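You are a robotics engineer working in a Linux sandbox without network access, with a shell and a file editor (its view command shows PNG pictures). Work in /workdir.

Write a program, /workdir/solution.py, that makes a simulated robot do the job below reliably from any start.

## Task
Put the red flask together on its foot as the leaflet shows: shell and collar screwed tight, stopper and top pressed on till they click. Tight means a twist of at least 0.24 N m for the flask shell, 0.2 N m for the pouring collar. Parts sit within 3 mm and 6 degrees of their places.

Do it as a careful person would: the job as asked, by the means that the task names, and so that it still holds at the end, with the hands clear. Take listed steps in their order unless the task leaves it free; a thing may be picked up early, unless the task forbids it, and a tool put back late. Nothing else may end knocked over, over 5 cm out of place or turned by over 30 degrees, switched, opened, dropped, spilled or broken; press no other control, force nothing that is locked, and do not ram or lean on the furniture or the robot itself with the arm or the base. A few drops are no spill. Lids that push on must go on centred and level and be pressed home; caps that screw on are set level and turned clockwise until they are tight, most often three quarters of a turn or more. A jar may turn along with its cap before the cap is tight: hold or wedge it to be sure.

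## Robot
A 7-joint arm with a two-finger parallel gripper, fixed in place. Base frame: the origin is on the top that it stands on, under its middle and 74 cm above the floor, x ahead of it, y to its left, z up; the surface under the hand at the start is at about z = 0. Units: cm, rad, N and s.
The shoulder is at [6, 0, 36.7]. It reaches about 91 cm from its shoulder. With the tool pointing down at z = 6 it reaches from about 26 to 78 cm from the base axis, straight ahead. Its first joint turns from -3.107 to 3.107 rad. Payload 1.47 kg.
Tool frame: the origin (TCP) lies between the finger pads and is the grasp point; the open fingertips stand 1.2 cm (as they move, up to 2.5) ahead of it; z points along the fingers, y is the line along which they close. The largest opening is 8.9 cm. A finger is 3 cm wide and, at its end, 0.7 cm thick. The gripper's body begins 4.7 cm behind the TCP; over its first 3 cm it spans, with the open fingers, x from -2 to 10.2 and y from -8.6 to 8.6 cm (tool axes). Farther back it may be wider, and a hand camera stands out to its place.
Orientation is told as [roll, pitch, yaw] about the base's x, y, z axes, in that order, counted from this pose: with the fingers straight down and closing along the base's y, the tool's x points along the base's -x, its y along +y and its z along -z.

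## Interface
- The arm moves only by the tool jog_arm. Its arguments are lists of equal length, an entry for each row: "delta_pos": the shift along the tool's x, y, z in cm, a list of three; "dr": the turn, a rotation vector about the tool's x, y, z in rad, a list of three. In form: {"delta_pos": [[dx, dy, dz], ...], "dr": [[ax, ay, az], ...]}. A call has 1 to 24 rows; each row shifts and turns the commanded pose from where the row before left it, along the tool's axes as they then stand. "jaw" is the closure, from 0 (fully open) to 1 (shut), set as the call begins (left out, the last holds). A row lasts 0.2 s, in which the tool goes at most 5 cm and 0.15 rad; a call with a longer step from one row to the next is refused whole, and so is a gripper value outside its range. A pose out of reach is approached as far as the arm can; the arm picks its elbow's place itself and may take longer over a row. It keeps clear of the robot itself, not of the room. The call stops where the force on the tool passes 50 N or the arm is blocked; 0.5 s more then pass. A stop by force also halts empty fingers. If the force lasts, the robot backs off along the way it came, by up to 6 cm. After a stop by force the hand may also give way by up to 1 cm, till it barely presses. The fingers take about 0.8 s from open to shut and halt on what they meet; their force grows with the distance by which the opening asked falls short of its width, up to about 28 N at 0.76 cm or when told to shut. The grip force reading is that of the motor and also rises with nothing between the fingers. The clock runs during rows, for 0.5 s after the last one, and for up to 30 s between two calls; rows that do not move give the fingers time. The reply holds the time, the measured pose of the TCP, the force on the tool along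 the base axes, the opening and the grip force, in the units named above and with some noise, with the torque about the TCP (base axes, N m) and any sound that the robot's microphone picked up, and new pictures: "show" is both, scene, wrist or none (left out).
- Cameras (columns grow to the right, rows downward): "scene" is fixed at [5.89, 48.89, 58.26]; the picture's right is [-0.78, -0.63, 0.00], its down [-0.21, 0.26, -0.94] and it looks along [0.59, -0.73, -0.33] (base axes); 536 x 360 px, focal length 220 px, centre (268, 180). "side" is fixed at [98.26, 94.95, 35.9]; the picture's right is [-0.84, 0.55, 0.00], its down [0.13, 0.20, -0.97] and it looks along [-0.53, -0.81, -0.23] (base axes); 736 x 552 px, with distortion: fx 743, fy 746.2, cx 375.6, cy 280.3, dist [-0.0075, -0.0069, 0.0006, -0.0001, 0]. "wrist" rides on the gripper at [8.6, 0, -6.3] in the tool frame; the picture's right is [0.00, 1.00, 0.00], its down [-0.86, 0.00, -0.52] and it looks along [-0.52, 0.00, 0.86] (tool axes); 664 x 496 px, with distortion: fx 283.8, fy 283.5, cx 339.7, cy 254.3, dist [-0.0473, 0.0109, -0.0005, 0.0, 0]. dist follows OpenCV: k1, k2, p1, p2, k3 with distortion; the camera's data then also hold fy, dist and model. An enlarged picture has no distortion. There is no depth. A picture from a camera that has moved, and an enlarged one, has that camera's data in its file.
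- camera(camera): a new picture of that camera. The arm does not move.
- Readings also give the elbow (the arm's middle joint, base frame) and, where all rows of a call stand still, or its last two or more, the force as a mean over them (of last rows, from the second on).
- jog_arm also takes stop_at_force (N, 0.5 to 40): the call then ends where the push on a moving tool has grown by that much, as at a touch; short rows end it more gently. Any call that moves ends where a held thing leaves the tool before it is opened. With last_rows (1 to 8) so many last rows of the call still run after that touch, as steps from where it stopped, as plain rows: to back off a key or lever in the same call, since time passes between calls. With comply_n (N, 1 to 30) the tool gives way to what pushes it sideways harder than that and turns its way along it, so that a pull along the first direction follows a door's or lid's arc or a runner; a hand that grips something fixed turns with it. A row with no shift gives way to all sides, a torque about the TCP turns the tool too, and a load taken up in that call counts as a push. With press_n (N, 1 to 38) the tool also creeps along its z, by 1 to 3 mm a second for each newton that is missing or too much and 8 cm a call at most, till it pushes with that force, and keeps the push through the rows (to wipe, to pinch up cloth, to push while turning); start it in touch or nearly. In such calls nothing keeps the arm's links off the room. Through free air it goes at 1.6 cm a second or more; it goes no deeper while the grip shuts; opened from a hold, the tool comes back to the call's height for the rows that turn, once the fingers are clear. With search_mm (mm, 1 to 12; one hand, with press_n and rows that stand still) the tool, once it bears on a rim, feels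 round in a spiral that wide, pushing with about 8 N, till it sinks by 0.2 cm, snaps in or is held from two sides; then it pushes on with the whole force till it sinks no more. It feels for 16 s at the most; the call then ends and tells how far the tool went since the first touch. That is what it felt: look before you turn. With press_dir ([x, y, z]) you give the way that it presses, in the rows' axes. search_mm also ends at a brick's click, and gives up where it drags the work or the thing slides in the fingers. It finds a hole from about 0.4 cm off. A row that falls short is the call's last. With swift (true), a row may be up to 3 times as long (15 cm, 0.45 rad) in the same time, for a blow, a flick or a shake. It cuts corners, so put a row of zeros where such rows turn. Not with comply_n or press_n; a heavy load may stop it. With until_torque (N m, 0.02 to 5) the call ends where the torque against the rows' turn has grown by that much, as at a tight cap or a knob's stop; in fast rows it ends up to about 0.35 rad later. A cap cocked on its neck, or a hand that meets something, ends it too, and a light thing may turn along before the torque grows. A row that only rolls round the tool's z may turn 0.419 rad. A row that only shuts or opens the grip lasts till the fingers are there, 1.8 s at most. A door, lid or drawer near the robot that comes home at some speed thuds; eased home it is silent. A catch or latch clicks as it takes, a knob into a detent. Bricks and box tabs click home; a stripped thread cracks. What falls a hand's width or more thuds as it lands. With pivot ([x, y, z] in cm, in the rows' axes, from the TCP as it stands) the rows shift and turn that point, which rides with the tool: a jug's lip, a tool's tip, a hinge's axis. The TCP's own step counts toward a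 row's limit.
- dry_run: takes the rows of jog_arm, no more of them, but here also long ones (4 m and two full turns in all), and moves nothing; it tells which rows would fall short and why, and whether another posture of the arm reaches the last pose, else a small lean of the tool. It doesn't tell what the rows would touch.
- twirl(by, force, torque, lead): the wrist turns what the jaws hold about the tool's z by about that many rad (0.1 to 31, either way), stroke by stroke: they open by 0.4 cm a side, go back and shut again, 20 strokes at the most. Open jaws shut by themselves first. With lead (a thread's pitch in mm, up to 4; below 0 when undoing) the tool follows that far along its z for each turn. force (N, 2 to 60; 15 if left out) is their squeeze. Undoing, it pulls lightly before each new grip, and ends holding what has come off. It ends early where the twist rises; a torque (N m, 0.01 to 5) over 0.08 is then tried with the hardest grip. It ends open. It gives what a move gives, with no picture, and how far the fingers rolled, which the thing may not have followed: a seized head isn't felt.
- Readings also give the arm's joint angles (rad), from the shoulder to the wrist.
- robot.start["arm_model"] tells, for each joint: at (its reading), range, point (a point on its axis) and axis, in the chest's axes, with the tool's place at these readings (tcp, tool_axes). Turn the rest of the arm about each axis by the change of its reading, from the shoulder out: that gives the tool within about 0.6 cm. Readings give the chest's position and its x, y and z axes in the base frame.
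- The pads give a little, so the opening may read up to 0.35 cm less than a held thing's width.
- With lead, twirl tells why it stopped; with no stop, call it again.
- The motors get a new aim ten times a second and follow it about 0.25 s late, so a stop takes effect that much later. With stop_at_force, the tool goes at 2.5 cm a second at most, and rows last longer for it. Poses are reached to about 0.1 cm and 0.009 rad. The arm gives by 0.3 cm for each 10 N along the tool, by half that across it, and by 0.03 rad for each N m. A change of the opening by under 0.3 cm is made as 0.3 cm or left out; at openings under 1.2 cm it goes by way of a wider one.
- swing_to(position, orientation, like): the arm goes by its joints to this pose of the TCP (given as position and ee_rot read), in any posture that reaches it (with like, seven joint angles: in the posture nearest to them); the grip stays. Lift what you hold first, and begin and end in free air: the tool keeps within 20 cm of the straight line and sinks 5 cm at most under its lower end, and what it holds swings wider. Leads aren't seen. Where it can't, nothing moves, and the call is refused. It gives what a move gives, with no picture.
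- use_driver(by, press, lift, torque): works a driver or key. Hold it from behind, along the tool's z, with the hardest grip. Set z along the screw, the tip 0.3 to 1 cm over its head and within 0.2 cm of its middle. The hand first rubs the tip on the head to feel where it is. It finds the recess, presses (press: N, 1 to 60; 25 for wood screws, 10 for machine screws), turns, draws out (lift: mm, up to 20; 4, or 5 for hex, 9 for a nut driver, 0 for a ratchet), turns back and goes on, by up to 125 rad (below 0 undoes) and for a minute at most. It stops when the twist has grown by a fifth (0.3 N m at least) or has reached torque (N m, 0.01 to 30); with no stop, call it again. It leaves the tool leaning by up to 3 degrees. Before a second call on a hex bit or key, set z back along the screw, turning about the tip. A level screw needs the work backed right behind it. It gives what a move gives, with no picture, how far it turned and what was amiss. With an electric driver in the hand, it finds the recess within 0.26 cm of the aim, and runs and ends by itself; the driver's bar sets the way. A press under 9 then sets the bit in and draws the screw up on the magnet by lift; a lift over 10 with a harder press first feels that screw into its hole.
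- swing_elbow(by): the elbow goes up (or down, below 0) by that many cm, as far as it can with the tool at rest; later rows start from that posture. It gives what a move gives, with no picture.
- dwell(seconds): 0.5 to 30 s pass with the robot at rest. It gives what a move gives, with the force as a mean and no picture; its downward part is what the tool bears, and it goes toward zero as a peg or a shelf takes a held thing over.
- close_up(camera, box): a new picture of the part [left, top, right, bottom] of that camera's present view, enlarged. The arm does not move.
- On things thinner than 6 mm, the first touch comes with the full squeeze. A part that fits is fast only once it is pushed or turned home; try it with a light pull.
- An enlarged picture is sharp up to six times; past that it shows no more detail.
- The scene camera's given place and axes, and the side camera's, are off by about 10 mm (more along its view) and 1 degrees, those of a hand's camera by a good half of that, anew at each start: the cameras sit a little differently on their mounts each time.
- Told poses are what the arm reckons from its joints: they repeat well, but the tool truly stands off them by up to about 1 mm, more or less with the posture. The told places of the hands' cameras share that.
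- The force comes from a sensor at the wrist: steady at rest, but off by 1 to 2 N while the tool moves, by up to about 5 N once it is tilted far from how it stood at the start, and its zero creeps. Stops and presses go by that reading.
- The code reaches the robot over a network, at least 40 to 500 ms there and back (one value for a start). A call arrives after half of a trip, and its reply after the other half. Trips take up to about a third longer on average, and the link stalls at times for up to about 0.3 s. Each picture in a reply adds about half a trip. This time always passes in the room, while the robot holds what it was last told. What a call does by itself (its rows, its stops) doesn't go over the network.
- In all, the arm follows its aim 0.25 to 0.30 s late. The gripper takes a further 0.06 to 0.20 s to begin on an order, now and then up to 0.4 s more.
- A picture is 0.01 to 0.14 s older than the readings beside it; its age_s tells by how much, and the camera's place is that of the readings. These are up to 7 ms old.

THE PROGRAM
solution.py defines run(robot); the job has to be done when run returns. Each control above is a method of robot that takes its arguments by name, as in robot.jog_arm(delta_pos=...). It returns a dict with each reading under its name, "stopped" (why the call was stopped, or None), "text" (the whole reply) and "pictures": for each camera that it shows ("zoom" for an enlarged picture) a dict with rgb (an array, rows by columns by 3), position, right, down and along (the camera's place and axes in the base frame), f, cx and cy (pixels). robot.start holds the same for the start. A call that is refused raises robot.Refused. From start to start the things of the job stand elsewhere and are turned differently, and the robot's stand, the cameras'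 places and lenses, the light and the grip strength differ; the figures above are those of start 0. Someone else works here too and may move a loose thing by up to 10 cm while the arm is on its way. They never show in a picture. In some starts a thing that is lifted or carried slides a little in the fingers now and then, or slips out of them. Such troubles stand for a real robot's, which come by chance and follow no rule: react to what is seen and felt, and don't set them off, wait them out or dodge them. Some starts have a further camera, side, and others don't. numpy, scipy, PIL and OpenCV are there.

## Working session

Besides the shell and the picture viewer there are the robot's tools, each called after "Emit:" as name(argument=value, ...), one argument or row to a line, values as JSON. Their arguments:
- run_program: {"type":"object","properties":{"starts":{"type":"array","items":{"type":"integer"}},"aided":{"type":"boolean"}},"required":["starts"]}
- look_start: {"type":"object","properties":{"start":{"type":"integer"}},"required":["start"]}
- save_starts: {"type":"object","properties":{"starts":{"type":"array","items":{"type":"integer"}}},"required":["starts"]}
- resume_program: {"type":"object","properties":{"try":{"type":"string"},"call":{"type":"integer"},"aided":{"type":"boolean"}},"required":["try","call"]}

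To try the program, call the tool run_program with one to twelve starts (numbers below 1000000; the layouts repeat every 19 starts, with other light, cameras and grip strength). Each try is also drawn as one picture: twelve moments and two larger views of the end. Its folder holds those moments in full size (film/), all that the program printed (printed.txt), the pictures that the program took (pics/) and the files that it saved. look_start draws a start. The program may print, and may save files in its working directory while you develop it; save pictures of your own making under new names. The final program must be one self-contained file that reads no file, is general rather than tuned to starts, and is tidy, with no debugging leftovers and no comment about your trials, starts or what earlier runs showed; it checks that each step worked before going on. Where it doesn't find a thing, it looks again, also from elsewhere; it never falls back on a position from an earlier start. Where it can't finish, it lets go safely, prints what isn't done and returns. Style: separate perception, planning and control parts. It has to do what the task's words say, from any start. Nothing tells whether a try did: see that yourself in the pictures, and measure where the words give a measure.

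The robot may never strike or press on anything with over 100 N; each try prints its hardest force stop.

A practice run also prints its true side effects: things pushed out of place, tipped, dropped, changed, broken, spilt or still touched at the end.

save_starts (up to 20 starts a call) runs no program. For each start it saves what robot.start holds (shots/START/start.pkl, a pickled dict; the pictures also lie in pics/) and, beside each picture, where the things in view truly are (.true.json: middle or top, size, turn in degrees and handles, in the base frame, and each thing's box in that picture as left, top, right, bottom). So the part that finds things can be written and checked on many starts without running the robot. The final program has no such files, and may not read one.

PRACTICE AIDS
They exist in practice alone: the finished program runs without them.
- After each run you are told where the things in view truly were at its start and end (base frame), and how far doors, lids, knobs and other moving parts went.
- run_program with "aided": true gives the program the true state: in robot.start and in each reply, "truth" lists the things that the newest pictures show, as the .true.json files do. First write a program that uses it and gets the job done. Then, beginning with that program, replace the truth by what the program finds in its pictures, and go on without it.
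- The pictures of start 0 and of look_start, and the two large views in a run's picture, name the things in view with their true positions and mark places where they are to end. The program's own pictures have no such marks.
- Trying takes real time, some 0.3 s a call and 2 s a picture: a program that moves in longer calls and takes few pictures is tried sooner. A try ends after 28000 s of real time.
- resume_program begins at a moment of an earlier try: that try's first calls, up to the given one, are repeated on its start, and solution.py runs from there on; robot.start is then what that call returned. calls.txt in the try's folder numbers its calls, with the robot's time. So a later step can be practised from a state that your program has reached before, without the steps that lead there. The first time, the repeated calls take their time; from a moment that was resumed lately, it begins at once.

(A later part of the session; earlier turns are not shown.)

Emit:
run_program(
  starts=[0,1,2,4,7,8,9,10,11,12,13,14],
  aided=true,
)

```text
start 0: the program ran to its end; ended at 442 s after 202 calls; force stops 0; side effects: none; picture: runs/016_start0/film.png
truly, at the start (base frame, cm): rubber cushion middle [54.0, 32.3, 3.3], turned -135.0 degrees; glass liner middle [44.4, 5.8, 9.3], turned -135.0 degrees; neck seal middle [60.7, 38.3, 3.7], turned -135.0 degrees; flask shell middle [36.6, -2.0, 9.8], turned -135.0 degrees; pouring collar middle [35.6, 14.6, 3.7], turned -135.0 degrees; flask stopper middle [29.2, 8.3, 4.2], turned -135.0 degrees; flask top middle [63.9, 28.1, 4.8], turned -135.0 degrees; flask foot middle [49.0, 18.9, 3.5], turned -135.0 degrees; flask board middle [49.0, 18.9, 1.8], turned -135.0 degrees
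truly, at the end (base frame, cm): flask shell middle [49.0, 18.9, 10.8], turned -129.0 degrees; pouring collar middle [49.0, 18.9, 17.9], turned -130.0 degrees; flask top middle [49.0, 18.9, 19.5], turned -136.0 degrees; flask foot middle [49.0, 18.9, 3.5], turned -134.0 degrees; flask board middle [49.0, 18.9, 1.8], turned -135.0 degrees; flask leaflet middle [82.5, 15.0, 13.3], turned -136.0 degrees
0.1] T=[0.08, -0.02, 0.0] w=4.44 g=0.6 j7=-1.874 ["stopped in row 20: the force on the tool changed by as much as was asked; the commanded pose now lies on the row's line, as far along as the tool got"]
   PRESS [(19.75, 2.6), (19.72, 5.9), (19.62, 7.6), (19.51, 9.4), (19.29, 9.7), (19.03, 9.6), (18.8, 9.3), (18.6, 10.5), (18.58, 14.3), (18.55, 17.7), (18.52, 22.8)] lat [-1.9 -1.2]
   TRUE neck seal [49.1, 19.1, 15.9] 0 -134.0 [15.6, 16.2]
[115] shell down: t=168.2 p=[48.89, 19.01, 19.97] e=[0.005, -0.002, -0.791] F=[0.0, -1.1, 1.3] T=[-0.03, -0.06, -0.01] w=4.29 g=27.7 j7=-1.883 ["stopped in row 6: the force on the tool changed by as much as was asked; the commanded pose now lies on the row's line, as far along as the tool got"]
[118] twirl: t=244.6 p=[48.9, 18.83, 19.07] e=[-0.003, 0.019, -2.374] F=[-0.2, -0.3, 0.3] T=[0.03, -0.03, 0.0] w=6.4 g=0.1 j7=-0.325 ['mean force: [-0.21, -0.37, 0.38]', 'fingers rolled: 13.648', 'strokes: 7', 'stopped: the twist at the wrist rose to the torque asked for']
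[138] collar down: t=274.1 p=[48.94, 18.9, 20.73] e=[0.0, 0.0, -0.783] F=[0.5, -0.7, 0.6] T=[0.01, -0.08, 0.0] w=5.07 g=27.7 j7=-1.888 ["stopped in row 13: the force on the tool changed by as much as was asked; the commanded pose now lies on the row's line, as far along as the tool got"]
[141] twirl: t=348.8 p=[48.98, 18.89, 19.87] e=[0.016, 0.0, -2.77] F=[-0.1, -0.2, 0.5] T=[0.02, -0.04, 0.0] w=6.4 g=0.1 j7=0.101 ['mean force: [-0.24, -0.15, 0.47]', 'fingers rolled: 14.207', 'strokes: 7', 'stopped: the twist at the wrist rose to the torque asked for']
[161] stopper down: t=379.9 p=[48.92, 18.94, 21.97] e=[0.003, 0.0, -0.791] F=[0.0, 0.1, 1.1] T=[0.01, 0.04, 0.01] w=3.4 g=27.5 j7=-1.88 ["stopped in row 16: the force on the tool changed by as much as was asked; the commanded pose now lies on the row's line, as far along as the tool got"]
   PRESS [(23.51, 3.4), (23.48, 8.0), (23.48, 11.4), (23.46, 14.5), (23.33, 18.3), 'snap'] lat [-4.9 -1.2]
[189] top down: t=424.6 p=[49.01, 18.89, 21.22] e=[0.0, -0.002, -0.79] F=[0.3, -0.6, 0.8] T=[0.01, -0.01, 0.0] w=5.88 g=26.9 j7=-1.864 ["stopped in row 24: the force on the tool changed by as much as was asked; the commanded pose now lies on the row's line, as far along as the tool got"]
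   PRESS [(24.47, 2.5), (24.44, 7.5), (24.44, 10.8), (24.42, 13.5), (24.41, 16.2), (24.32, 20.9), 'snap'] lat [-3.2 -1.1]
   TRUE flask top [49.0, 18.9, 19.5] 0 -136.0 [17.1, 21.9]
   TRUE flask shell [49.0, 18.9, 10.8] 0 -129.0 [3.4, 18.2]

start 1: the program ran to its end; ended at 462 s after 195 calls; force stops 0; side effects: none; picture: runs/016_start1/film.png
truly, at the start (base frame, cm): rubber cushion middle [54.0, 32.3, 3.3], turned -135.0 degrees; glass liner middle [44.4, 5.8, 9.3], turned -135.0 degrees; neck seal middle [60.7, 38.3, 3.7], turned -135.0 degrees; flask shell middle [36.6, -2.0, 9.8], turned -135.0 degrees; pouring collar middle [35.6, 14.6, 3.7], turned -135.0 degrees; flask stopper middle [29.2, 8.3, 4.2], turned -135.0 degrees; flask top middle [63.9, 28.1, 4.8], turned -135.0 degrees; flask foot middle [49.0, 18.9, 3.5], turned -135.0 degrees; flask board middle [49.0, 18.9, 1.8], turned -135.0 degrees
truly, at the end (base frame, cm): flask shell middle [49.1, 18.9, 10.8], turned -128.0 degrees; pouring collar middle [49.1, 18.9, 17.9], turned -134.0 degrees; flask top middle [49.1, 18.9, 19.5], turned -135.0 degrees; flask foot middle [49.1, 18.9, 3.5], turned -135.0 degrees; flask board middle [49.0, 18.9, 1.8], turned -135.0 degrees; flask leaflet middle [86.4, 20.1, 13.3], turned -136.0 degrees
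ar along as the tool got"]
   PRESS [(19.85, 2.7), (19.74, 5.1), (19.63, 7.7), (19.5, 9.1), (19.32, 9.0), (19.04, 8.9), (18.86, 8.9), (18.65, 9.1), (18.55, 12.2), (18.52, 17.5)] lat [-1.4 -1.1]
   TRUE neck seal [49.3, 18.9, 15.9] 0 -135.0 [15.6, 16.2]
[107] shell down: t=175.1 p=[48.84, 19.03, 19.94] e=[0.0, 0.0, -0.787] F=[0.2, -0.4, 0.0] T=[-0.07, 0.01, -0.01] w=4.28 g=28.3 j7=-1.883 ["stopped in row 6: the force on the tool changed by as much as was asked; the commanded pose now lies on the row's line, as far along as the tool got"]
[110] twirl: t=253.9 p=[48.99, 18.8, 19.08] e=[0.004, 0.0, -2.507] F=[-0.1, 0.7, 0.0] T=[-0.11, -0.02, 0.01] w=6.39 g=0.0 j7=-0.173 ['mean force: [-0.06, 0.63, 0.04]', 'fingers rolled: 13.753', 'strokes: 7', 'stopped: the twist at the wrist rose to the torque asked for']
   HAND pouring collar up [ 0.01 -0.16  1.91] moved [ 0.01 -0.17  0.01] tilt 0 w 5.08 27.9 278.0
[130] collar down: t=285.6 p=[48.98, 18.88, 20.77] e=[-0.002, 0.0, -0.789] F=[-0.1, 0.8, 0.7] T=[-0.12, 0.0, 0.0] w=5.08 g=28.3 j7=-1.883 ["stopped in row 13: the force on the tool changed by as much as was asked; the commanded pose now lies on the row's line, as far along as the tool got"]
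[133] twirl: t=360.2 p=[49.03, 18.91, 19.82] e=[0.01, 0.003, -2.861] F=[0.1, 0.8, 0.0] T=[-0.11, 0.02, -0.01] w=6.39 g=0.0 j7=0.185 ['mean force: [0.15, 0.71, -0.04]', 'fingers rolled: 14.102', 'strokes: 7', 'stopped: the twist at the wrist rose to the torque asked for']
[153] stopper down: t=393.6 p=[49.03, 18.95, 22.1] e=[-0.002, 0.004, -0.784] F=[-0.4, 1.1, 0.4] T=[-0.16, 0.0, 0.02] w=3.4 g=28.3 j7=-1.892 ["stopped in row 15: the force on the tool changed by as much as was asked; the commanded pose now lies on the row's line, as far along as the tool got"]
   PRESS [(23.48, 3.1), (23.48, 8.2), (23.48, 11.4), (23.47, 14.5), (23.45, 19.0), (23.34, 20.8), 'snap'] lat [-3.2 -0.6]
   HAND flask top up [-0.23  0.02  1.57] moved [-0.12  0.01 -0.04] tilt 0 w 5.89 27.7 433.9
[183] top down: t=445.4 p=[48.91, 19.09, 21.18] e=[-0.002, 0.004, -0.784] F=[0.0, 0.6, 0.5] T=[-0.16, 0.02, 0.0] w=5.89 g=27.8 j7=-1.873 ["stopped in row 24: the force on the tool changed by as much as was asked; the commanded pose now lies on the row's line, as far along as the tool got"]
   PRESS [(24.5, 2.6), (24.47, 8.2), (24.45, 10.8), (24.45, 14.1), (24.35, 15.9), 'snap'] lat [-2.6  1.4]
   TRUE flask top [49.1, 18.9, 19.5] 0 -135.0 [17.1, 21.9]
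   TRUE flask shell [49.1, 18.9, 10.8] 0 -128.0 [3.4, 18.2]

start 2: the program ran to its end; ended at 383 s after 209 calls; force stops 0; side effects: none; picture: runs/016_start2/film.png
truly, at the start (base frame, cm): rubber cushion middle [54.0, 32.3, 3.3], turned -135.0 degrees; glass liner middle [44.4, 5.8, 9.3], turned -135.0 degrees; neck seal middle [60.7, 38.3, 3.7], turned -135.0 degrees; flask shell middle [36.6, -2.0, 9.8], turned -135.0 degrees; pouring collar middle [35.6, 14.6, 3.7], turned -135.0 degrees; flask stopper middle [29.2, 8.3, 4.2], turned -135.0 degrees; flask top middle [63.9, 28.1, 4.8], turned -135.0 degrees; flask foot middle [49.0, 18.9, 3.5], turned -135.0 degrees; flask board middle [49.0, 18.9, 1.8], turned -135.0 degrees
truly, at the end (base frame, cm): flask shell middle [49.0, 18.9, 10.8], turned -130.0 degrees; pouring collar middle [49.0, 18.9, 17.9], turned -133.0 degrees; flask top middle [49.0, 18.9, 19.5], turned -134.0 degrees; flask foot middle [49.0, 18.9, 3.5], turned -133.0 degrees; flask board middle [49.0, 18.9, 1.8], turned -135.0 degrees; flask leaflet middle [88.5, 21.4, 13.3], turned -137.0 degrees
0.03, 0.0] w=4.48 g=1.5 j7=-1.873 ["stopped in row 20: the force on the tool changed by as much as was asked; the commanded pose now lies on the row's line, as far along as the tool got"]
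   PRESS [(19.93, 3.0), (19.84, 5.3), (19.8, 9.3), (19.76, 11.7), (19.6, 13.1), (19.46, 14.4), (19.25, 14.7), (18.97, 14.3), (18.78, 14.2), (18.64, 15.9), (18.6, 20.4), (18.6, 24.1), (18.58, 27.0), (18.56, 32.2)] lat [-2.3 -1.4]
   TRUE neck seal [49.1, 19.1, 15.9] 0 -135.0 [15.6, 16.2]
[125] shell down: t=140.4 p=[48.92, 19.08, 19.99] e=[0.0, -0.005, -0.789] F=[0.4, -0.6, 0.5] T=[-0.04, -0.04, 0.0] w=4.28 g=27.5 j7=-1.878 ["stopped in row 6: the force on the tool changed by as much as was asked; the commanded pose now lies on the row's line, as far along as the tool got"]
[128] twirl: t=217.2 p=[48.99, 18.99, 19.14] e=[-0.005, 0.0, -2.368] F=[0.2, 0.0, 0.0] T=[-0.01, 0.03, 0.0] w=6.35 g=0.1 j7=-0.314 ['mean force: [0.28, -0.02, 0.08]', 'fingers rolled: 13.736', 'strokes: 7', 'stopped: the twist at the wrist rose to the torque asked for']
[148] collar down: t=239.5 p=[49.0, 18.85, 20.67] e=[0.0, -0.004, -0.787] F=[0.7, -0.5, 0.7] T=[0.02, 0.01, 0.0] w=5.08 g=27.4 j7=-1.878 ["stopped in row 13: the force on the tool changed by as much as was asked; the commanded pose now lies on the row's line, as far along as the tool got"]
[151] twirl: t=316.3 p=[49.04, 18.98, 19.75] e=[0.004, 0.003, -2.903] F=[-0.3, -0.2, 0.4] T=[0.03, -0.04, 0.01] w=6.35 g=0.0 j7=0.216 ['mean force: [-0.17, -0.12, 0.36]', 'fingers rolled: 14.172', 'strokes: 7', 'stopped: the twist at the wrist rose to the torque asked for']
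[171] stopper down: t=339.6 p=[49.0, 18.93, 22.05] e=[-0.003, -0.002, -0.782] F=[-0.2, -0.2, 1.4] T=[0.03, -0.01, 0.01] w=3.4 g=27.6 j7=-1.883 ["stopped in row 15: the force on the tool changed by as much as was asked; the commanded pose now lies on the row's line, as far along as the tool got"]
   PRESS [(23.55, 2.5), (23.54, 7.9), (23.52, 11.4), (23.41, 13.2), 'snap'] lat [-2.3 -0.4]
[198] top down: t=373.2 p=[49.05, 18.94, 21.14] e=[-0.005, -0.002, -0.782] F=[-0.2, -0.4, 1.4] T=[0.03, -0.02, 0.02] w=5.89 g=27.3 j7=-1.868 ["stopped in row 24: the force on the tool changed by as much as was asked; the commanded pose now lies on the row's line, as far along as the tool got"]
   PRESS [(24.55, 2.3), (24.55, 6.3), (24.52, 10.7), (24.42, 12.8), 'snap'] lat [-1.8  0. ]
   TRUE flask top [49.0, 18.9, 19.5] 0 -134.0 [17.1, 21.9]
   TRUE flask shell [49.0, 18.9, 10.8] 0 -130.0 [3.4, 18.2]

start 4: the program ran to its end; ended at 388 s after 191 calls; force stops 0; side effects: none; picture: runs/016_start4/film.png
truly, at the start (base frame, cm): rubber cushion middle [57.5, 21.7, 3.3], turned -135.0 degrees; glass liner middle [47.9, -4.8, 9.3], turned -135.0 degrees; neck seal middle [64.2, 27.7, 3.7], turned -135.0 degrees; flask shell middle [40.2, -12.6, 9.8], turned -135.0 degrees; pouring collar middle [39.1, 4.0, 3.7], turned -135.0 degrees; flask stopper middle [32.7, -2.3, 4.2], turned -135.0 degrees; flask top middle [67.4, 17.5, 4.8], turned -135.0 degrees; flask foot middle [52.5, 8.3, 3.5], turned -135.0 degrees; flask board middle [52.5, 8.3, 1.8], turned -135.0 degrees
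truly, at the end (base frame, cm): flask shell middle [52.6, 8.3, 10.8], turned -128.0 degrees; pouring collar middle [52.6, 8.3, 17.9], turned -129.0 degrees; flask top middle [52.6, 8.3, 19.5], turned -135.0 degrees; flask foot middle [52.6, 8.3, 3.5], turned -134.0 degrees; flask board middle [52.5, 8.3, 1.8], turned -135.0 degrees; flask leaflet middle [91.5, 10.0, 13.3], turned -137.0 degrees
0.04  1.18] moved [ 0.03 -0.04 -0.17] tilt 0 w 4.45 0.9 74.0
[68] seal down: t=82.3 p=[52.45, 8.41, 18.27] e=[-0.005, 0.002, -0.787] F=[-0.3, 0.0, 1.7] T=[-0.01, -0.02, 0.0] w=4.45 g=1.1 j7=-2.126 []
   PRESS [(19.88, 3.1), (19.79, 5.3), (19.73, 9.3), (19.67, 11.3), (19.56, 13.1), (19.38, 14.1), (19.16, 14.1), (18.89, 14.0), (18.64, 14.0), (18.52, 16.1)] lat [-0.5 -0.4]
   TRUE neck seal [52.5, 8.3, 15.9] 0 -135.0 [15.6, 16.2]
[104] shell down: t=129.7 p=[52.41, 8.44, 19.93] e=[-0.005, -0.002, -0.785] F=[0.3, -0.7, -0.3] T=[-0.12, -0.06, 0.02] w=4.29 g=28.4 j7=-2.131 ["stopped in row 6: the force on the tool changed by as much as was asked; the commanded pose now lies on the row's line, as far along as the tool got"]
[107] twirl: t=209.5 p=[52.55, 8.28, 19.01] e=[-0.002, -0.007, -2.667] F=[0.0, 0.1, -0.1] T=[-0.04, -0.01, 0.01] w=6.32 g=0.1 j7=-0.276 ['mean force: [-0.12, 0.13, 0.03]', 'fingers rolled: 13.631', 'strokes: 7', 'stopped: the twist at the wrist rose to the torque asked for']
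[127] collar down: t=234.1 p=[52.53, 8.24, 20.68] e=[0.005, -0.002, -0.789] F=[0.0, -0.7, 0.7] T=[-0.12, -0.12, 0.01] w=5.07 g=27.3 j7=-2.147 ["stopped in row 14: the force on the tool changed by as much as was asked; the commanded pose now lies on the row's line, as far along as the tool got"]
[130] twirl: t=309.5 p=[52.53, 8.39, 19.87] e=[-0.019, 0.009, -2.766] F=[-0.4, 0.1, -0.4] T=[-0.03, -0.07, 0.0] w=6.4 g=0.0 j7=-0.208 ['mean force: [-0.26, 0.09, -0.38]', 'fingers rolled: 13.718', 'strokes: 7', 'stopped: the twist at the wrist rose to the torque asked for']
[150] stopper down: t=336.1 p=[52.49, 8.31, 21.98] e=[0.004, 0.0, -0.784] F=[-0.3, 0.3, 0.9] T=[-0.08, 0.0, 0.0] w=3.39 g=27.6 j7=-2.162 ["stopped in row 16: the force on the tool changed by as much as was asked; the commanded pose now lies on the row's line, as far along as the tool got"]
   PRESS [(23.46, 2.9), (23.45, 7.7), (23.44, 10.3), (23.42, 14.0), (23.4, 16.6), (23.33, 21.2), 'snap'] lat [-4.2 -0.4]
[179] top down: t=375.5 p=[52.56, 8.32, 21.19] e=[0.002, 0.0, -0.784] F=[-0.3, 0.1, 0.6] T=[-0.04, -0.03, 0.01] w=5.89 g=28.1 j7=-2.154 ["stopped in row 24: the force on the tool changed by as much as was asked; the commanded pose now lies on the row's line, as far along as the tool got"]
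   PRESS [(24.47, 2.6), (24.44, 7.2), (24.43, 10.4), (24.41, 13.4), (24.31, 15.0), 'snap'] lat [-1.5 -0.2]
   TRUE flask top [52.6, 8.3, 19.5] 0 -135.0 [17.1, 21.9]
   TRUE flask shell [52.6, 8.3, 10.8] 0 -128.0 [3.4, 18.2]

start 7: the program ran to its end; ended at 384 s after 195 calls; force stops 0; side effects: none; picture: runs/016_start7/film.png
truly, at the start (base frame, cm): rubber cushion middle [61.0, 25.2, 3.3], turned -135.0 degrees; glass liner middle [51.5, -1.3, 9.3], turned -135.0 degrees; neck seal middle [67.7, 31.2, 3.7], turned -135.0 degrees; flask shell middle [43.7, -9.1, 9.8], turned -135.0 degrees; pouring collar middle [42.6, 7.6, 3.7], turned -135.0 degrees; flask stopper middle [36.3, 1.2, 4.2], turned -135.0 degrees; flask top middle [70.9, 21.0, 4.8], turned -135.0 degrees; flask foot middle [56.1, 11.8, 3.5], turned -135.0 degrees; flask board middle [56.1, 11.8, 1.8], turned -135.0 degrees
truly, at the end (base frame, cm): flask shell middle [56.1, 11.8, 10.8], turned -134.0 degrees; pouring collar middle [56.1, 11.8, 17.9], turned 51.0 degrees; flask top middle [56.1, 11.8, 19.5], turned -135.0 degrees; flask foot middle [56.1, 11.8, 3.5], turned -134.0 degrees; flask board middle [56.1, 11.8, 1.8], turned -135.0 degrees; flask leaflet middle [93.5, 11.2, 13.3], turned -134.0 degrees
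RESS [(19.75, 2.2), (19.72, 5.0), (19.58, 6.0), (19.41, 7.4), (19.21, 7.5), (19.01, 7.6), (18.74, 7.4), (18.54, 9.3)] lat [ 0.  -0.8]
   TRUE neck seal [56.2, 11.8, 15.9] 0 -135.0 [15.6, 16.2]
[103] shell down: t=116.1 p=[56.07, 11.69, 19.93] e=[-0.002, 0.002, -0.784] F=[0.3, 0.4, -0.1] T=[-0.07, 0.0, 0.01] w=4.28 g=28.1 j7=-2.086 ["stopped in row 6: the force on the tool changed by as much as was asked; the commanded pose now lies on the row's line, as far along as the tool got"]
[106] twirl: t=191.9 p=[56.0, 11.79, 19.12] e=[0.011, 0.002, 2.578] F=[0.0, -0.2, -0.3] T=[0.01, 0.0, -0.01] w=6.31 g=0.0 j7=0.686 ['mean force: [-0.08, -0.03, -0.14]', 'fingers rolled: 13.474', 'strokes: 7', 'stopped: the twist at the wrist rose to the torque asked for']
[126] collar down: t=214.5 p=[56.08, 11.82, 21.24] e=[-0.003, 0.0, -0.789] F=[0.0, -0.2, -0.2] T=[0.03, 0.02, 0.0] w=5.08 g=27.5 j7=-2.14 ["stopped in row 11: the force on the tool changed by as much as was asked; the commanded pose now lies on the row's line, as far along as the tool got"]
[129] twirl: t=282.7 p=[56.07, 11.78, 19.89] e=[0.016, -0.009, 0.051] F=[0.1, 0.0, 0.0] T=[-0.01, 0.01, 0.01] w=6.4 g=0.1 j7=3.054 ['mean force: [0.16, -0.09, 0.02]', 'fingers rolled: 16.406', 'strokes: 6']
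[130] twirl: t=305.2 p=[56.02, 11.8, 19.96] e=[-0.007, 0.007, -2.791] F=[0.1, -0.1, -0.3] T=[0.0, 0.02, 0.0] w=6.4 g=0.0 j7=-0.168 ['mean force: [0.12, -0.2, -0.23]', 'fingers rolled: 0.524', 'strokes: 2', 'stopped: the twist at the wrist rose to the torque asked for']
[150] stopper down: t=331.2 p=[56.13, 11.76, 21.92] e=[0.0, 0.002, -0.787] F=[-0.1, 0.0, 0.6] T=[0.03, 0.05, 0.0] w=3.4 g=27.4 j7=-2.114 ["stopped in row 16: the force on the tool changed by as much as was asked; the commanded pose now lies on the row's line, as far along as the tool got"]
   PRESS [(23.49, 3.1), (23.48, 6.7), (23.49, 10.7), (23.47, 12.9), (23.47, 15.9), (23.46, 20.3), (23.39, 22.6), (23.33, 26.1), 'snap'] lat [-3.9 -1.6]
[182] top down: t=370.7 p=[56.21, 11.63, 21.25] e=[0.0, 0.002, -0.787] F=[0.2, -0.2, 0.7] T=[0.08, 0.05, 0.02] w=5.88 g=27.7 j7=-2.103 ["stopped in row 24: the force on the tool changed by as much as was asked; the commanded pose now lies on the row's line, as far along as the tool got"]
   PRESS [(24.49, 2.2), (24.46, 6.8), (24.45, 9.2), (24.43, 12.5), (24.42, 15.0), (24.32, 17.9), 'snap'] lat [ 0.  -1.8]
   TRUE flask top [56.1, 11.8, 19.5] 0 -135.0 [17.1, 21.9]
   TRUE flask shell [56.1, 11.8, 10.8] 0 -134.0 [3.4, 18.2]

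start 8: the program ran to its end; ended at 372 s after 194 calls; force stops 0; side effects: none; picture: runs/016_start8/film.png
truly, at the start (base frame, cm): rubber cushion middle [54.0, 32.3, 3.3], turned -135.0 degrees; glass liner middle [44.4, 5.8, 9.3], turned -135.0 degrees; neck seal middle [60.7, 38.3, 3.7], turned -135.0 degrees; flask shell middle [36.6, -2.0, 9.8], turned -135.0 degrees; pouring collar middle [35.6, 14.6, 3.7], turned -135.0 degrees; flask stopper middle [29.2, 8.3, 4.2], turned -135.0 degrees; flask top middle [63.9, 28.1, 4.8], turned -135.0 degrees; flask foot middle [49.0, 18.9, 3.5], turned -135.0 degrees; flask board middle [49.0, 18.9, 1.8], turned -135.0 degrees; flask leaflet middle [80.0, 12.4, 13.3], turned -136.0 degrees
truly, at the end (base frame, cm): flask shell middle [49.1, 18.9, 10.8], turned -131.0 degrees; pouring collar middle [49.1, 18.9, 17.9], turned -135.0 degrees; flask top middle [49.1, 18.9, 19.5], turned -135.0 degrees; flask foot middle [49.0, 18.9, 3.5], turned -134.0 degrees; flask board middle [49.0, 18.9, 1.8], turned -135.0 degrees; flask leaflet middle [80.0, 12.4, 13.3], turned -136.0 degrees
, (19.12, 16.1), (19.07, 18.4), (19.01, 22.0), (18.97, 24.5), (18.93, 27.3), (18.85, 30.1)] lat [0.6 1. ]
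   TRUE neck seal [49.0, 18.9, 16.3] 5 -135.0 [15.8, 16.9]
   HAND flask shell gripped [-0.26  0.02  8.21] moved [0. 0. 0.] tilt 0 w 4.28 27.8 106.8
   HAND flask shell lifted [-0.28  0.01  8.2 ] moved [-0.01 -0.01 -0.01] tilt 0 w 4.28 27.5 108.6
   HAND flask shell up [-0.22 -0.01  8.2 ] moved [ 0.04 -0.03 -0.01] tilt 0 w 4.28 28.0 111.8
[107] shell down: t=123.3 p=[48.76, 19.01, 19.93] e=[0.0, 0.0, -0.785] F=[0.8, -0.4, 0.2] T=[-0.07, -0.02, -0.03] w=4.28 g=27.5 j7=-1.885 ["stopped in row 6: the force on the tool changed by as much as was asked; the commanded pose now lies on the row's line, as far along as the tool got"]
[110] twirl: t=200.7 p=[49.02, 18.87, 19.01] e=[0.002, -0.007, -2.368] F=[0.0, 0.2, -0.2] T=[-0.05, 0.0, 0.0] w=6.4 g=0.2 j7=-0.305 ['mean force: [0.15, 0.32, -0.17]', 'fingers rolled: 13.753', 'strokes: 7', 'stopped: the twist at the wrist rose to the torque asked for']
[130] collar down: t=224.9 p=[48.94, 18.85, 20.79] e=[0.0, -0.002, -0.787] F=[1.0, -0.6, 0.6] T=[-0.07, -0.03, 0.02] w=5.08 g=27.4 j7=-1.883 ["stopped in row 13: the force on the tool changed by as much as was asked; the commanded pose now lies on the row's line, as far along as the tool got"]
[133] twirl: t=299.1 p=[49.0, 18.86, 20.0] e=[0.002, -0.002, -2.866] F=[0.3, 0.3, 0.0] T=[-0.05, 0.05, 0.0] w=6.4 g=0.0 j7=0.176 ['mean force: [0.23, 0.32, -0.11]', 'fingers rolled: 14.224', 'strokes: 7', 'stopped: the twist at the wrist rose to the torque asked for']
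[153] stopper down: t=324.1 p=[48.97, 18.98, 22.0] e=[0.0, 0.004, -0.787] F=[-0.2, 0.3, 0.3] T=[-0.05, 0.04, 0.0] w=3.4 g=27.5 j7=-1.883 ["stopped in row 15: the force on the tool changed by as much as was asked; the commanded pose now lies on the row's line, as far along as the tool got"]
   PRESS [(23.47, 2.8), (23.46, 8.2), (23.44, 11.0), (23.43, 14.4), (23.42, 19.3), (23.4, 21.7), (23.32, 25.0), 'snap'] lat [-4.6  0. ]
[183] top down: t=361.6 p=[49.03, 18.98, 21.2] e=[0.0, 0.003, -0.787] F=[0.1, -0.1, 0.1] T=[-0.04, 0.03, 0.0] w=5.88 g=28.0 j7=-1.869 ["stopped in row 24: the force on the tool changed by as much as was asked; the commanded pose now lies on the row's line, as far along as the tool got"]
   PRESS [(24.46, 2.1), (24.43, 7.3), (24.42, 10.3), (24.31, 12.3), 'snap'] lat [-1.1 -0.1]
   TRUE flask top [49.1, 18.9, 19.5] 0 -135.0 [17.1, 21.9]
   TRUE flask shell [49.1, 18.9, 10.8] 0 -131.0 [3.4, 18.2]

start 9: the program ran to its end; ended at 377 s after 193 calls; force stops 0; side effects: none; picture: runs/016_start9/film.png
truly, at the start (base frame, cm): rubber cushion middle [54.0, 18.2, 3.3], turned -135.0 degrees; glass liner middle [44.4, -8.4, 9.3], turned -135.0 degrees; neck seal middle [60.7, 24.2, 3.7], turned -135.0 degrees; flask shell middle [36.6, -16.1, 9.8], turned -135.0 degrees; pouring collar middle [35.6, 0.5, 3.7], turned -135.0 degrees; flask stopper middle [29.2, -5.9, 4.2], turned -135.0 degrees; flask top middle [63.9, 13.9, 4.8], turned -135.0 degrees; flask foot middle [49.0, 4.7, 3.5], turned -135.0 degrees; flask board middle [49.0, 4.7, 1.8], turned -135.0 degrees
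truly, at the end (base frame, cm): flask shell middle [49.1, 4.7, 10.8], turned -134.0 degrees; pouring collar middle [49.1, 4.7, 17.9], turned -151.0 degrees; flask top middle [49.1, 4.7, 19.5], turned -135.0 degrees; flask foot middle [49.1, 4.7, 3.5], turned -135.0 degrees; flask board middle [49.0, 4.7, 1.8], turned -135.0 degrees; flask leaflet middle [87.7, 5.1, 13.3], turned -134.0 degrees
003, 1.185, -2.232] 7.4 [45.99, 4.96, 36.0]
   fy 0.01 4.45 0.7
[67] seal down: t=79.8 p=[49.09, 4.76, 18.28] e=[-0.002, 0.0, -0.783] F=[0.2, 0.0, 1.5] T=[0.0, 0.04, 0.0] w=4.45 g=1.4 j7=-2.227 []
   PRESS [(19.9, 2.9), (19.79, 4.6), (19.77, 8.1), (19.61, 9.7), (19.49, 11.7), (19.2, 11.2), (19.01, 11.6), (18.79, 11.5), (18.61, 12.6), (18.57, 16.7), (18.55, 19.6), (18.53, 24.9)] lat [-1.7  0. ]
   TRUE neck seal [49.2, 4.8, 15.9] 0 -135.0 [15.6, 16.2]
[106] shell down: t=127.0 p=[48.85, 4.84, 20.02] e=[0.002, -0.002, -0.784] F=[0.5, -0.6, -0.4] T=[-0.06, 0.03, 0.0] w=4.28 g=28.0 j7=-2.238 ["stopped in row 6: the force on the tool changed by as much as was asked; the commanded pose now lies on the row's line, as far along as the tool got"]
[109] twirl: t=203.2 p=[49.01, 4.72, 19.13] e=[-0.005, 0.0, -2.681] F=[0.3, 0.0, 0.0] T=[0.0, 0.05, -0.01] w=6.25 g=0.1 j7=-0.349 ['mean force: [0.28, -0.05, 0.04]', 'fingers rolled: 13.509', 'strokes: 7', 'stopped: the twist at the wrist rose to the torque asked for']
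[129] collar down: t=226.4 p=[49.05, 4.72, 21.14] e=[0.002, -0.001, -0.787] F=[0.0, 0.1, 0.0] T=[-0.01, 0.01, 0.0] w=5.08 g=27.6 j7=-2.248 ["stopped in row 11: the force on the tool changed by as much as was asked; the commanded pose now lies on the row's line, as far along as the tool got"]
[132] twirl: t=300.7 p=[49.06, 4.72, 19.84] e=[0.005, 0.0, 3.015] F=[0.3, 0.1, 0.1] T=[-0.02, 0.04, -0.01] w=6.35 g=0.1 j7=0.246 ['mean force: [0.32, 0.03, 0.07]', 'fingers rolled: 13.963', 'strokes: 7', 'stopped: the twist at the wrist rose to the torque asked for']
[152] stopper down: t=326.6 p=[49.08, 4.7, 21.98] e=[0.0, 0.002, -0.787] F=[0.4, -0.1, 0.6] T=[0.03, 0.05, 0.0] w=3.4 g=28.1 j7=-2.258 ["stopped in row 15: the force on the tool changed by as much as was asked; the commanded pose now lies on the row's line, as far along as the tool got"]
   PRESS [(23.53, 2.6), (23.51, 7.7), (23.5, 11.1), (23.5, 14.5), (23.49, 19.0), (23.47, 21.8), (23.37, 24.4), 'snap'] lat [-2.5 -0.7]
[182] top down: t=365.6 p=[49.03, 4.77, 21.24] e=[0.0, 0.003, -0.787] F=[0.2, -0.4, 0.8] T=[0.05, 0.02, -0.01] w=5.89 g=27.8 j7=-2.257 ["stopped in row 24: the force on the tool changed by as much as was asked; the commanded pose now lies on the row's line, as far along as the tool got"]
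   PRESS [(24.53, 3.0), (24.5, 8.2), (24.49, 11.8), (24.45, 13.5), 'snap'] lat [-1.7  0. ]
   TRUE flask top [49.1, 4.7, 19.5] 0 -135.0 [17.1, 21.9]
   TRUE flask shell [49.1, 4.7, 10.8] 0 -134.0 [3.4, 18.2]

start 10: the program ran to its end; ended at 412 s after 198 calls; force stops 0; side effects: none; picture: runs/016_start10/film.png
truly, at the start (base frame, cm): rubber cushion middle [57.5, 28.8, 3.3], turned -135.0 degrees; glass liner middle [47.9, 2.3, 9.3], turned -135.0 degrees; neck seal middle [64.2, 34.8, 3.7], turned -135.0 degrees; flask shell middle [40.2, -5.5, 9.8], turned -135.0 degrees; pouring collar middle [39.1, 11.1, 3.7], turned -135.0 degrees; flask stopper middle [32.7, 4.7, 4.2], turned -135.0 degrees; flask top middle [67.4, 24.5, 4.8], turned -135.0 degrees; flask foot middle [52.5, 15.3, 3.5], turned -135.0 degrees; flask board middle [52.5, 15.3, 1.8], turned -135.0 degrees
truly, at the end (base frame, cm): flask shell middle [52.6, 15.4, 10.8], turned -134.0 degrees; pouring collar middle [52.6, 15.4, 17.9], turned -155.0 degrees; flask top middle [52.6, 15.4, 19.5], turned -135.0 degrees; flask foot middle [52.6, 15.4, 3.5], turned -135.0 degrees; flask board middle [52.5, 15.3, 1.8], turned -135.0 degrees; flask leaflet middle [90.0, 14.6, 13.3], turned -135.0 degrees
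2, 0.04, 0.01] w=4.53 g=2.8 j7=-1.97 ["stopped in row 18: the force on the tool changed by as much as was asked; the commanded pose now lies on the row's line, as far along as the tool got"]
   PRESS [(20.6, 2.5), (20.59, 5.5), (20.25, 4.4), (20.05, 5.2), (19.85, 6.3), (19.52, 4.2), (19.37, 5.5), (19.16, 5.9), (19.11, 9.9), (18.98, 10.5), (18.71, 10.3), (18.56, 11.1), (18.51, 15.1)] lat [-0.4 -0.2]
   TRUE neck seal [52.3, 15.0, 16.0] 3 -134.0 [15.5, 16.4]
[111] shell down: t=144.9 p=[52.55, 15.35, 19.9] e=[-0.002, -0.002, -0.787] F=[-0.2, 0.0, 0.5] T=[-0.02, 0.03, 0.01] w=4.28 g=27.3 j7=-1.976 ["stopped in row 6: the force on the tool changed by as much as was asked; the commanded pose now lies on the row's line, as far along as the tool got"]
[114] twirl: t=223.6 p=[52.45, 15.38, 19.04] e=[0.005, 0.001, 2.747] F=[0.5, 0.2, -0.1] T=[-0.03, 0.07, 0.01] w=6.4 g=0.1 j7=0.73 ['mean force: [0.32, 0.07, 0.02]', 'fingers rolled: 13.456', 'strokes: 7', 'stopped: the twist at the wrist rose to the torque asked for']
[134] collar down: t=250.2 p=[52.51, 15.3, 21.01] e=[0.0, -0.004, -0.787] F=[0.2, 0.1, -2.4] T=[-0.02, 0.03, 0.01] w=5.08 g=28.0 j7=-1.981 ["stopped in row 12: the force on the tool changed by as much as was asked; the commanded pose now lies on the row's line, as far along as the tool got"]
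[137] twirl: t=326.1 p=[52.49, 15.44, 19.91] e=[0.019, 0.007, 2.873] F=[0.5, 0.4, 0.3] T=[-0.06, 0.08, 0.03] w=6.4 g=0.1 j7=0.511 ['mean force: [0.54, 0.28, 0.28]', 'fingers rolled: 14.434', 'strokes: 7', 'stopped: the twist at the wrist rose to the torque asked for']
[158] stopper down: t=356.2 p=[52.36, 15.44, 21.97] e=[0.0, 0.002, -0.791] F=[0.4, 0.0, 1.3] T=[-0.02, 0.06, 0.02] w=3.4 g=27.6 j7=-2.093 ["stopped in row 16: the force on the tool changed by as much as was asked; the commanded pose now lies on the row's line, as far along as the tool got"]
   PRESS [(23.47, 2.9), (23.44, 8.1), (23.35, 9.9), 'snap'] lat [-2.7  1.4]
[184] top down: t=395.4 p=[52.51, 15.36, 21.18] e=[-0.002, 0.002, -0.79] F=[0.5, -0.5, 1.3] T=[-0.02, 0.01, 0.03] w=5.88 g=27.8 j7=-2.087 ["stopped in row 24: the force on the tool changed by as much as was asked; the commanded pose now lies on the row's line, as far along as the tool got"]
   PRESS [(24.46, 3.0), (24.48, 6.0), (24.45, 10.4), (24.44, 13.4), (24.42, 16.4), (24.4, 19.0), (24.3, 22.1), 'snap'] lat [-1.7 -0.7]
   TRUE flask top [52.6, 15.4, 19.5] 0 -135.0 [17.1, 21.9]
   TRUE flask shell [52.6, 15.4, 10.8] 0 -134.0 [3.4, 18.2]

start 11: the program ran to its end; ended at 408 s after 190 calls; force stops 0; side effects: none; picture: runs/016_start11/film.png
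truly, at the start (base frame, cm): rubber cushion middle [54.0, 25.2, 3.3], turned -135.0 degrees; glass liner middle [44.4, -1.3, 9.3], turned -135.0 degrees; neck seal middle [60.7, 31.2, 3.7], turned -135.0 degrees; flask shell middle [36.6, -9.1, 9.8], turned -135.0 degrees; pouring collar middle [35.6, 7.6, 3.7], turned -135.0 degrees; flask stopper middle [29.2, 1.2, 4.2], turned -135.0 degrees; flask top middle [63.9, 21.0, 4.8], turned -135.0 degrees; flask foot middle [49.0, 11.8, 3.5], turned -135.0 degrees; flask board middle [49.0, 11.8, 1.8], turned -135.0 degrees; flask leaflet middle [78.7, 4.2, 13.3], turned -133.0 degrees
truly, at the end (base frame, cm): flask shell middle [49.1, 11.8, 10.8], turned -134.0 degrees; pouring collar middle [49.1, 11.8, 17.9], turned -164.0 degrees; flask top middle [49.1, 11.8, 19.5], turned -135.0 degrees; flask foot middle [49.1, 11.8, 3.5], turned -135.0 degrees; flask board middle [49.0, 11.8, 1.8], turned -135.0 degrees; flask leaflet middle [78.7, 4.2, 13.3], turned -133.0 degrees
lask shell up [-0.3   0.02  8.2 ] moved [-0.02  0.05 -0.  ] tilt 0 w 4.29 27.5 128.4
   HAND flask shell over [-0.34 -0.02  8.17] moved [-0.07  0.01 -0.03] tilt 0 w 4.29 27.5 132.2
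[103] shell down: t=140.9 p=[48.6, 12.12, 20.04] e=[0.004, 0.005, -0.785] F=[-0.2, -0.6, -2.7] T=[0.0, -0.1, 0.01] w=4.29 g=27.3 j7=-2.063 ["stopped in row 5: the force on the tool changed by as much as was asked; the commanded pose now lies on the row's line, as far along as the tool got"]
[106] twirl: t=222.3 p=[49.07, 11.82, 19.22] e=[0.004, -0.004, -2.691] F=[-0.2, -0.4, 0.0] T=[0.06, -0.03, 0.0] w=6.37 g=0.1 j7=-0.155 ['mean force: [-0.19, -0.41, 0.29]', 'fingers rolled: 13.666', 'strokes: 7', 'stopped: the twist at the wrist rose to the torque asked for']
[126] collar down: t=248.0 p=[49.06, 11.89, 21.24] e=[-0.002, 0.0, -0.787] F=[-0.3, -0.5, 0.3] T=[0.04, -0.01, -0.01] w=5.09 g=27.9 j7=-2.07 ["stopped in row 11: the force on the tool changed by as much as was asked; the commanded pose now lies on the row's line, as far along as the tool got"]
[129] twirl: t=322.8 p=[48.99, 11.82, 19.76] e=[-0.005, -0.009, 2.722] F=[-0.4, -0.5, 0.1] T=[0.06, -0.07, -0.01] w=6.37 g=0.0 j7=0.682 ['mean force: [-0.35, -0.49, 0.21]', 'fingers rolled: 14.678', 'strokes: 7', 'stopped: the twist at the wrist rose to the torque asked for']
   HAND flask stopper over [-0.21  0.01  2.82] moved [-0.2   0.03 -0.03] tilt 0 w 3.39 28.0 347.2
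[150] stopper down: t=352.4 p=[48.87, 11.87, 22.06] e=[0.0, 0.0, -0.789] F=[0.6, -0.4, 0.4] T=[0.0, -0.02, 0.0] w=3.39 g=27.9 j7=-2.08 ["stopped in row 15: the force on the tool changed by as much as was asked; the commanded pose now lies on the row's line, as far along as the tool got"]
   PRESS [(23.48, 3.4), (23.49, 7.8), (23.47, 10.5), (23.46, 14.4), (23.35, 17.6), 'snap'] lat [-4.3  0.6]
   HAND flask top gripped [ 0.21 -0.01  1.61] moved [0. 0. 0.] tilt 0 w 5.89 28.0 379.9
   HAND flask top lifted [ 0.21 -0.    1.56] moved [ 0.01  0.01 -0.05] tilt 0 w 5.89 27.6 382.1
[179] top down: t=395.6 p=[49.18, 11.69, 21.2] e=[0.002, 0.0, -0.789] F=[-0.3, -0.3, 1.2] T=[0.03, -0.03, -0.01] w=5.89 g=27.5 j7=-2.079 ["stopped in row 24: the force on the tool changed by as much as was asked; the commanded pose now lies on the row's line, as far along as the tool got"]
   PRESS [(24.49, 2.7), (24.46, 7.8), (24.46, 9.9), (24.36, 11.5), 'snap'] lat [ 0.3 -2.1]
   TRUE flask top [49.1, 11.8, 19.5] 0 -135.0 [17.1, 21.9]
   TRUE flask shell [49.1, 11.8, 10.8] 0 -134.0 [3.4, 18.2]

start 12: the program ran to its end; ended at 423 s after 189 calls; force stops 0; side effects: none; picture: runs/016_start12/film.png
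truly, at the start (base frame, cm): rubber cushion middle [50.4, 21.7, 3.3], turned -135.0 degrees; glass liner middle [40.9, -4.8, 9.3], turned -135.0 degrees; neck seal middle [57.1, 27.7, 3.7], turned -135.0 degrees; flask shell middle [33.1, -12.6, 9.8], turned -135.0 degrees; pouring collar middle [32.0, 4.0, 3.7], turned -135.0 degrees; flask stopper middle [25.7, -2.3, 4.2], turned -135.0 degrees; flask top middle [60.3, 17.5, 4.8], turned -135.0 degrees; flask foot middle [45.5, 8.3, 3.5], turned -135.0 degrees; flask board middle [45.5, 8.3, 1.8], turned -135.0 degrees
truly, at the end (base frame, cm): flask shell middle [45.5, 8.3, 10.8], turned -133.0 degrees; pouring collar middle [45.5, 8.3, 17.9], turned -179.0 degrees; flask top middle [45.5, 8.3, 19.5], turned -135.0 degrees; flask foot middle [45.5, 8.3, 3.5], turned -133.0 degrees; flask board middle [45.5, 8.3, 1.8], turned -135.0 degrees; flask leaflet middle [84.6, 10.6, 13.3], turned -134.0 degrees
[0.134, -0.243, -0.01, 2.201, -0.003, 1.182, -2.232] 8.0 [46.02, 4.97, 35.96]
   fy 0.01 4.44 0.7
[68] seal down: t=96.9 p=[45.41, 8.29, 18.19] e=[0.0, -0.001, -0.785] F=[0.2, -0.1, 0.0] T=[0.01, 0.05, 0.0] w=4.44 g=0.8 j7=-2.14 []
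   PRESS [(19.85, 2.8), (19.8, 7.2), (19.46, 5.9), (19.34, 6.6), (19.13, 6.8), (18.84, 7.0), (18.66, 6.7), (18.56, 10.6), (18.53, 14.1)] lat [-1.5 -0.7]
   TRUE neck seal [45.6, 8.3, 15.9] 0 -135.0 [15.6, 16.2]
[103] shell down: t=148.7 p=[45.42, 8.34, 19.96] e=[-0.004, 0.0, -0.786] F=[-0.2, 0.2, 0.6] T=[-0.09, 0.03, 0.0] w=4.27 g=28.0 j7=-2.145 ["stopped in row 6: the force on the tool changed by as much as was asked; the commanded pose now lies on the row's line, as far along as the tool got"]
[106] twirl: t=227.4 p=[45.5, 8.33, 19.1] e=[-0.002, 0.002, -2.691] F=[0.1, -0.1, -0.2] T=[0.01, 0.02, 0.0] w=6.36 g=0.1 j7=-0.244 ['mean force: [0.29, -0.11, -0.25]', 'fingers rolled: 13.474', 'strokes: 7', 'stopped: the twist at the wrist rose to the torque asked for']
[126] collar down: t=256.1 p=[45.55, 8.35, 21.18] e=[0.009, -0.003, -0.787] F=[-0.2, -0.2, 0.1] T=[-0.02, 0.0, 0.01] w=5.09 g=27.4 j7=-2.147 ["stopped in row 11: the force on the tool changed by as much as was asked; the commanded pose now lies on the row's line, as far along as the tool got"]
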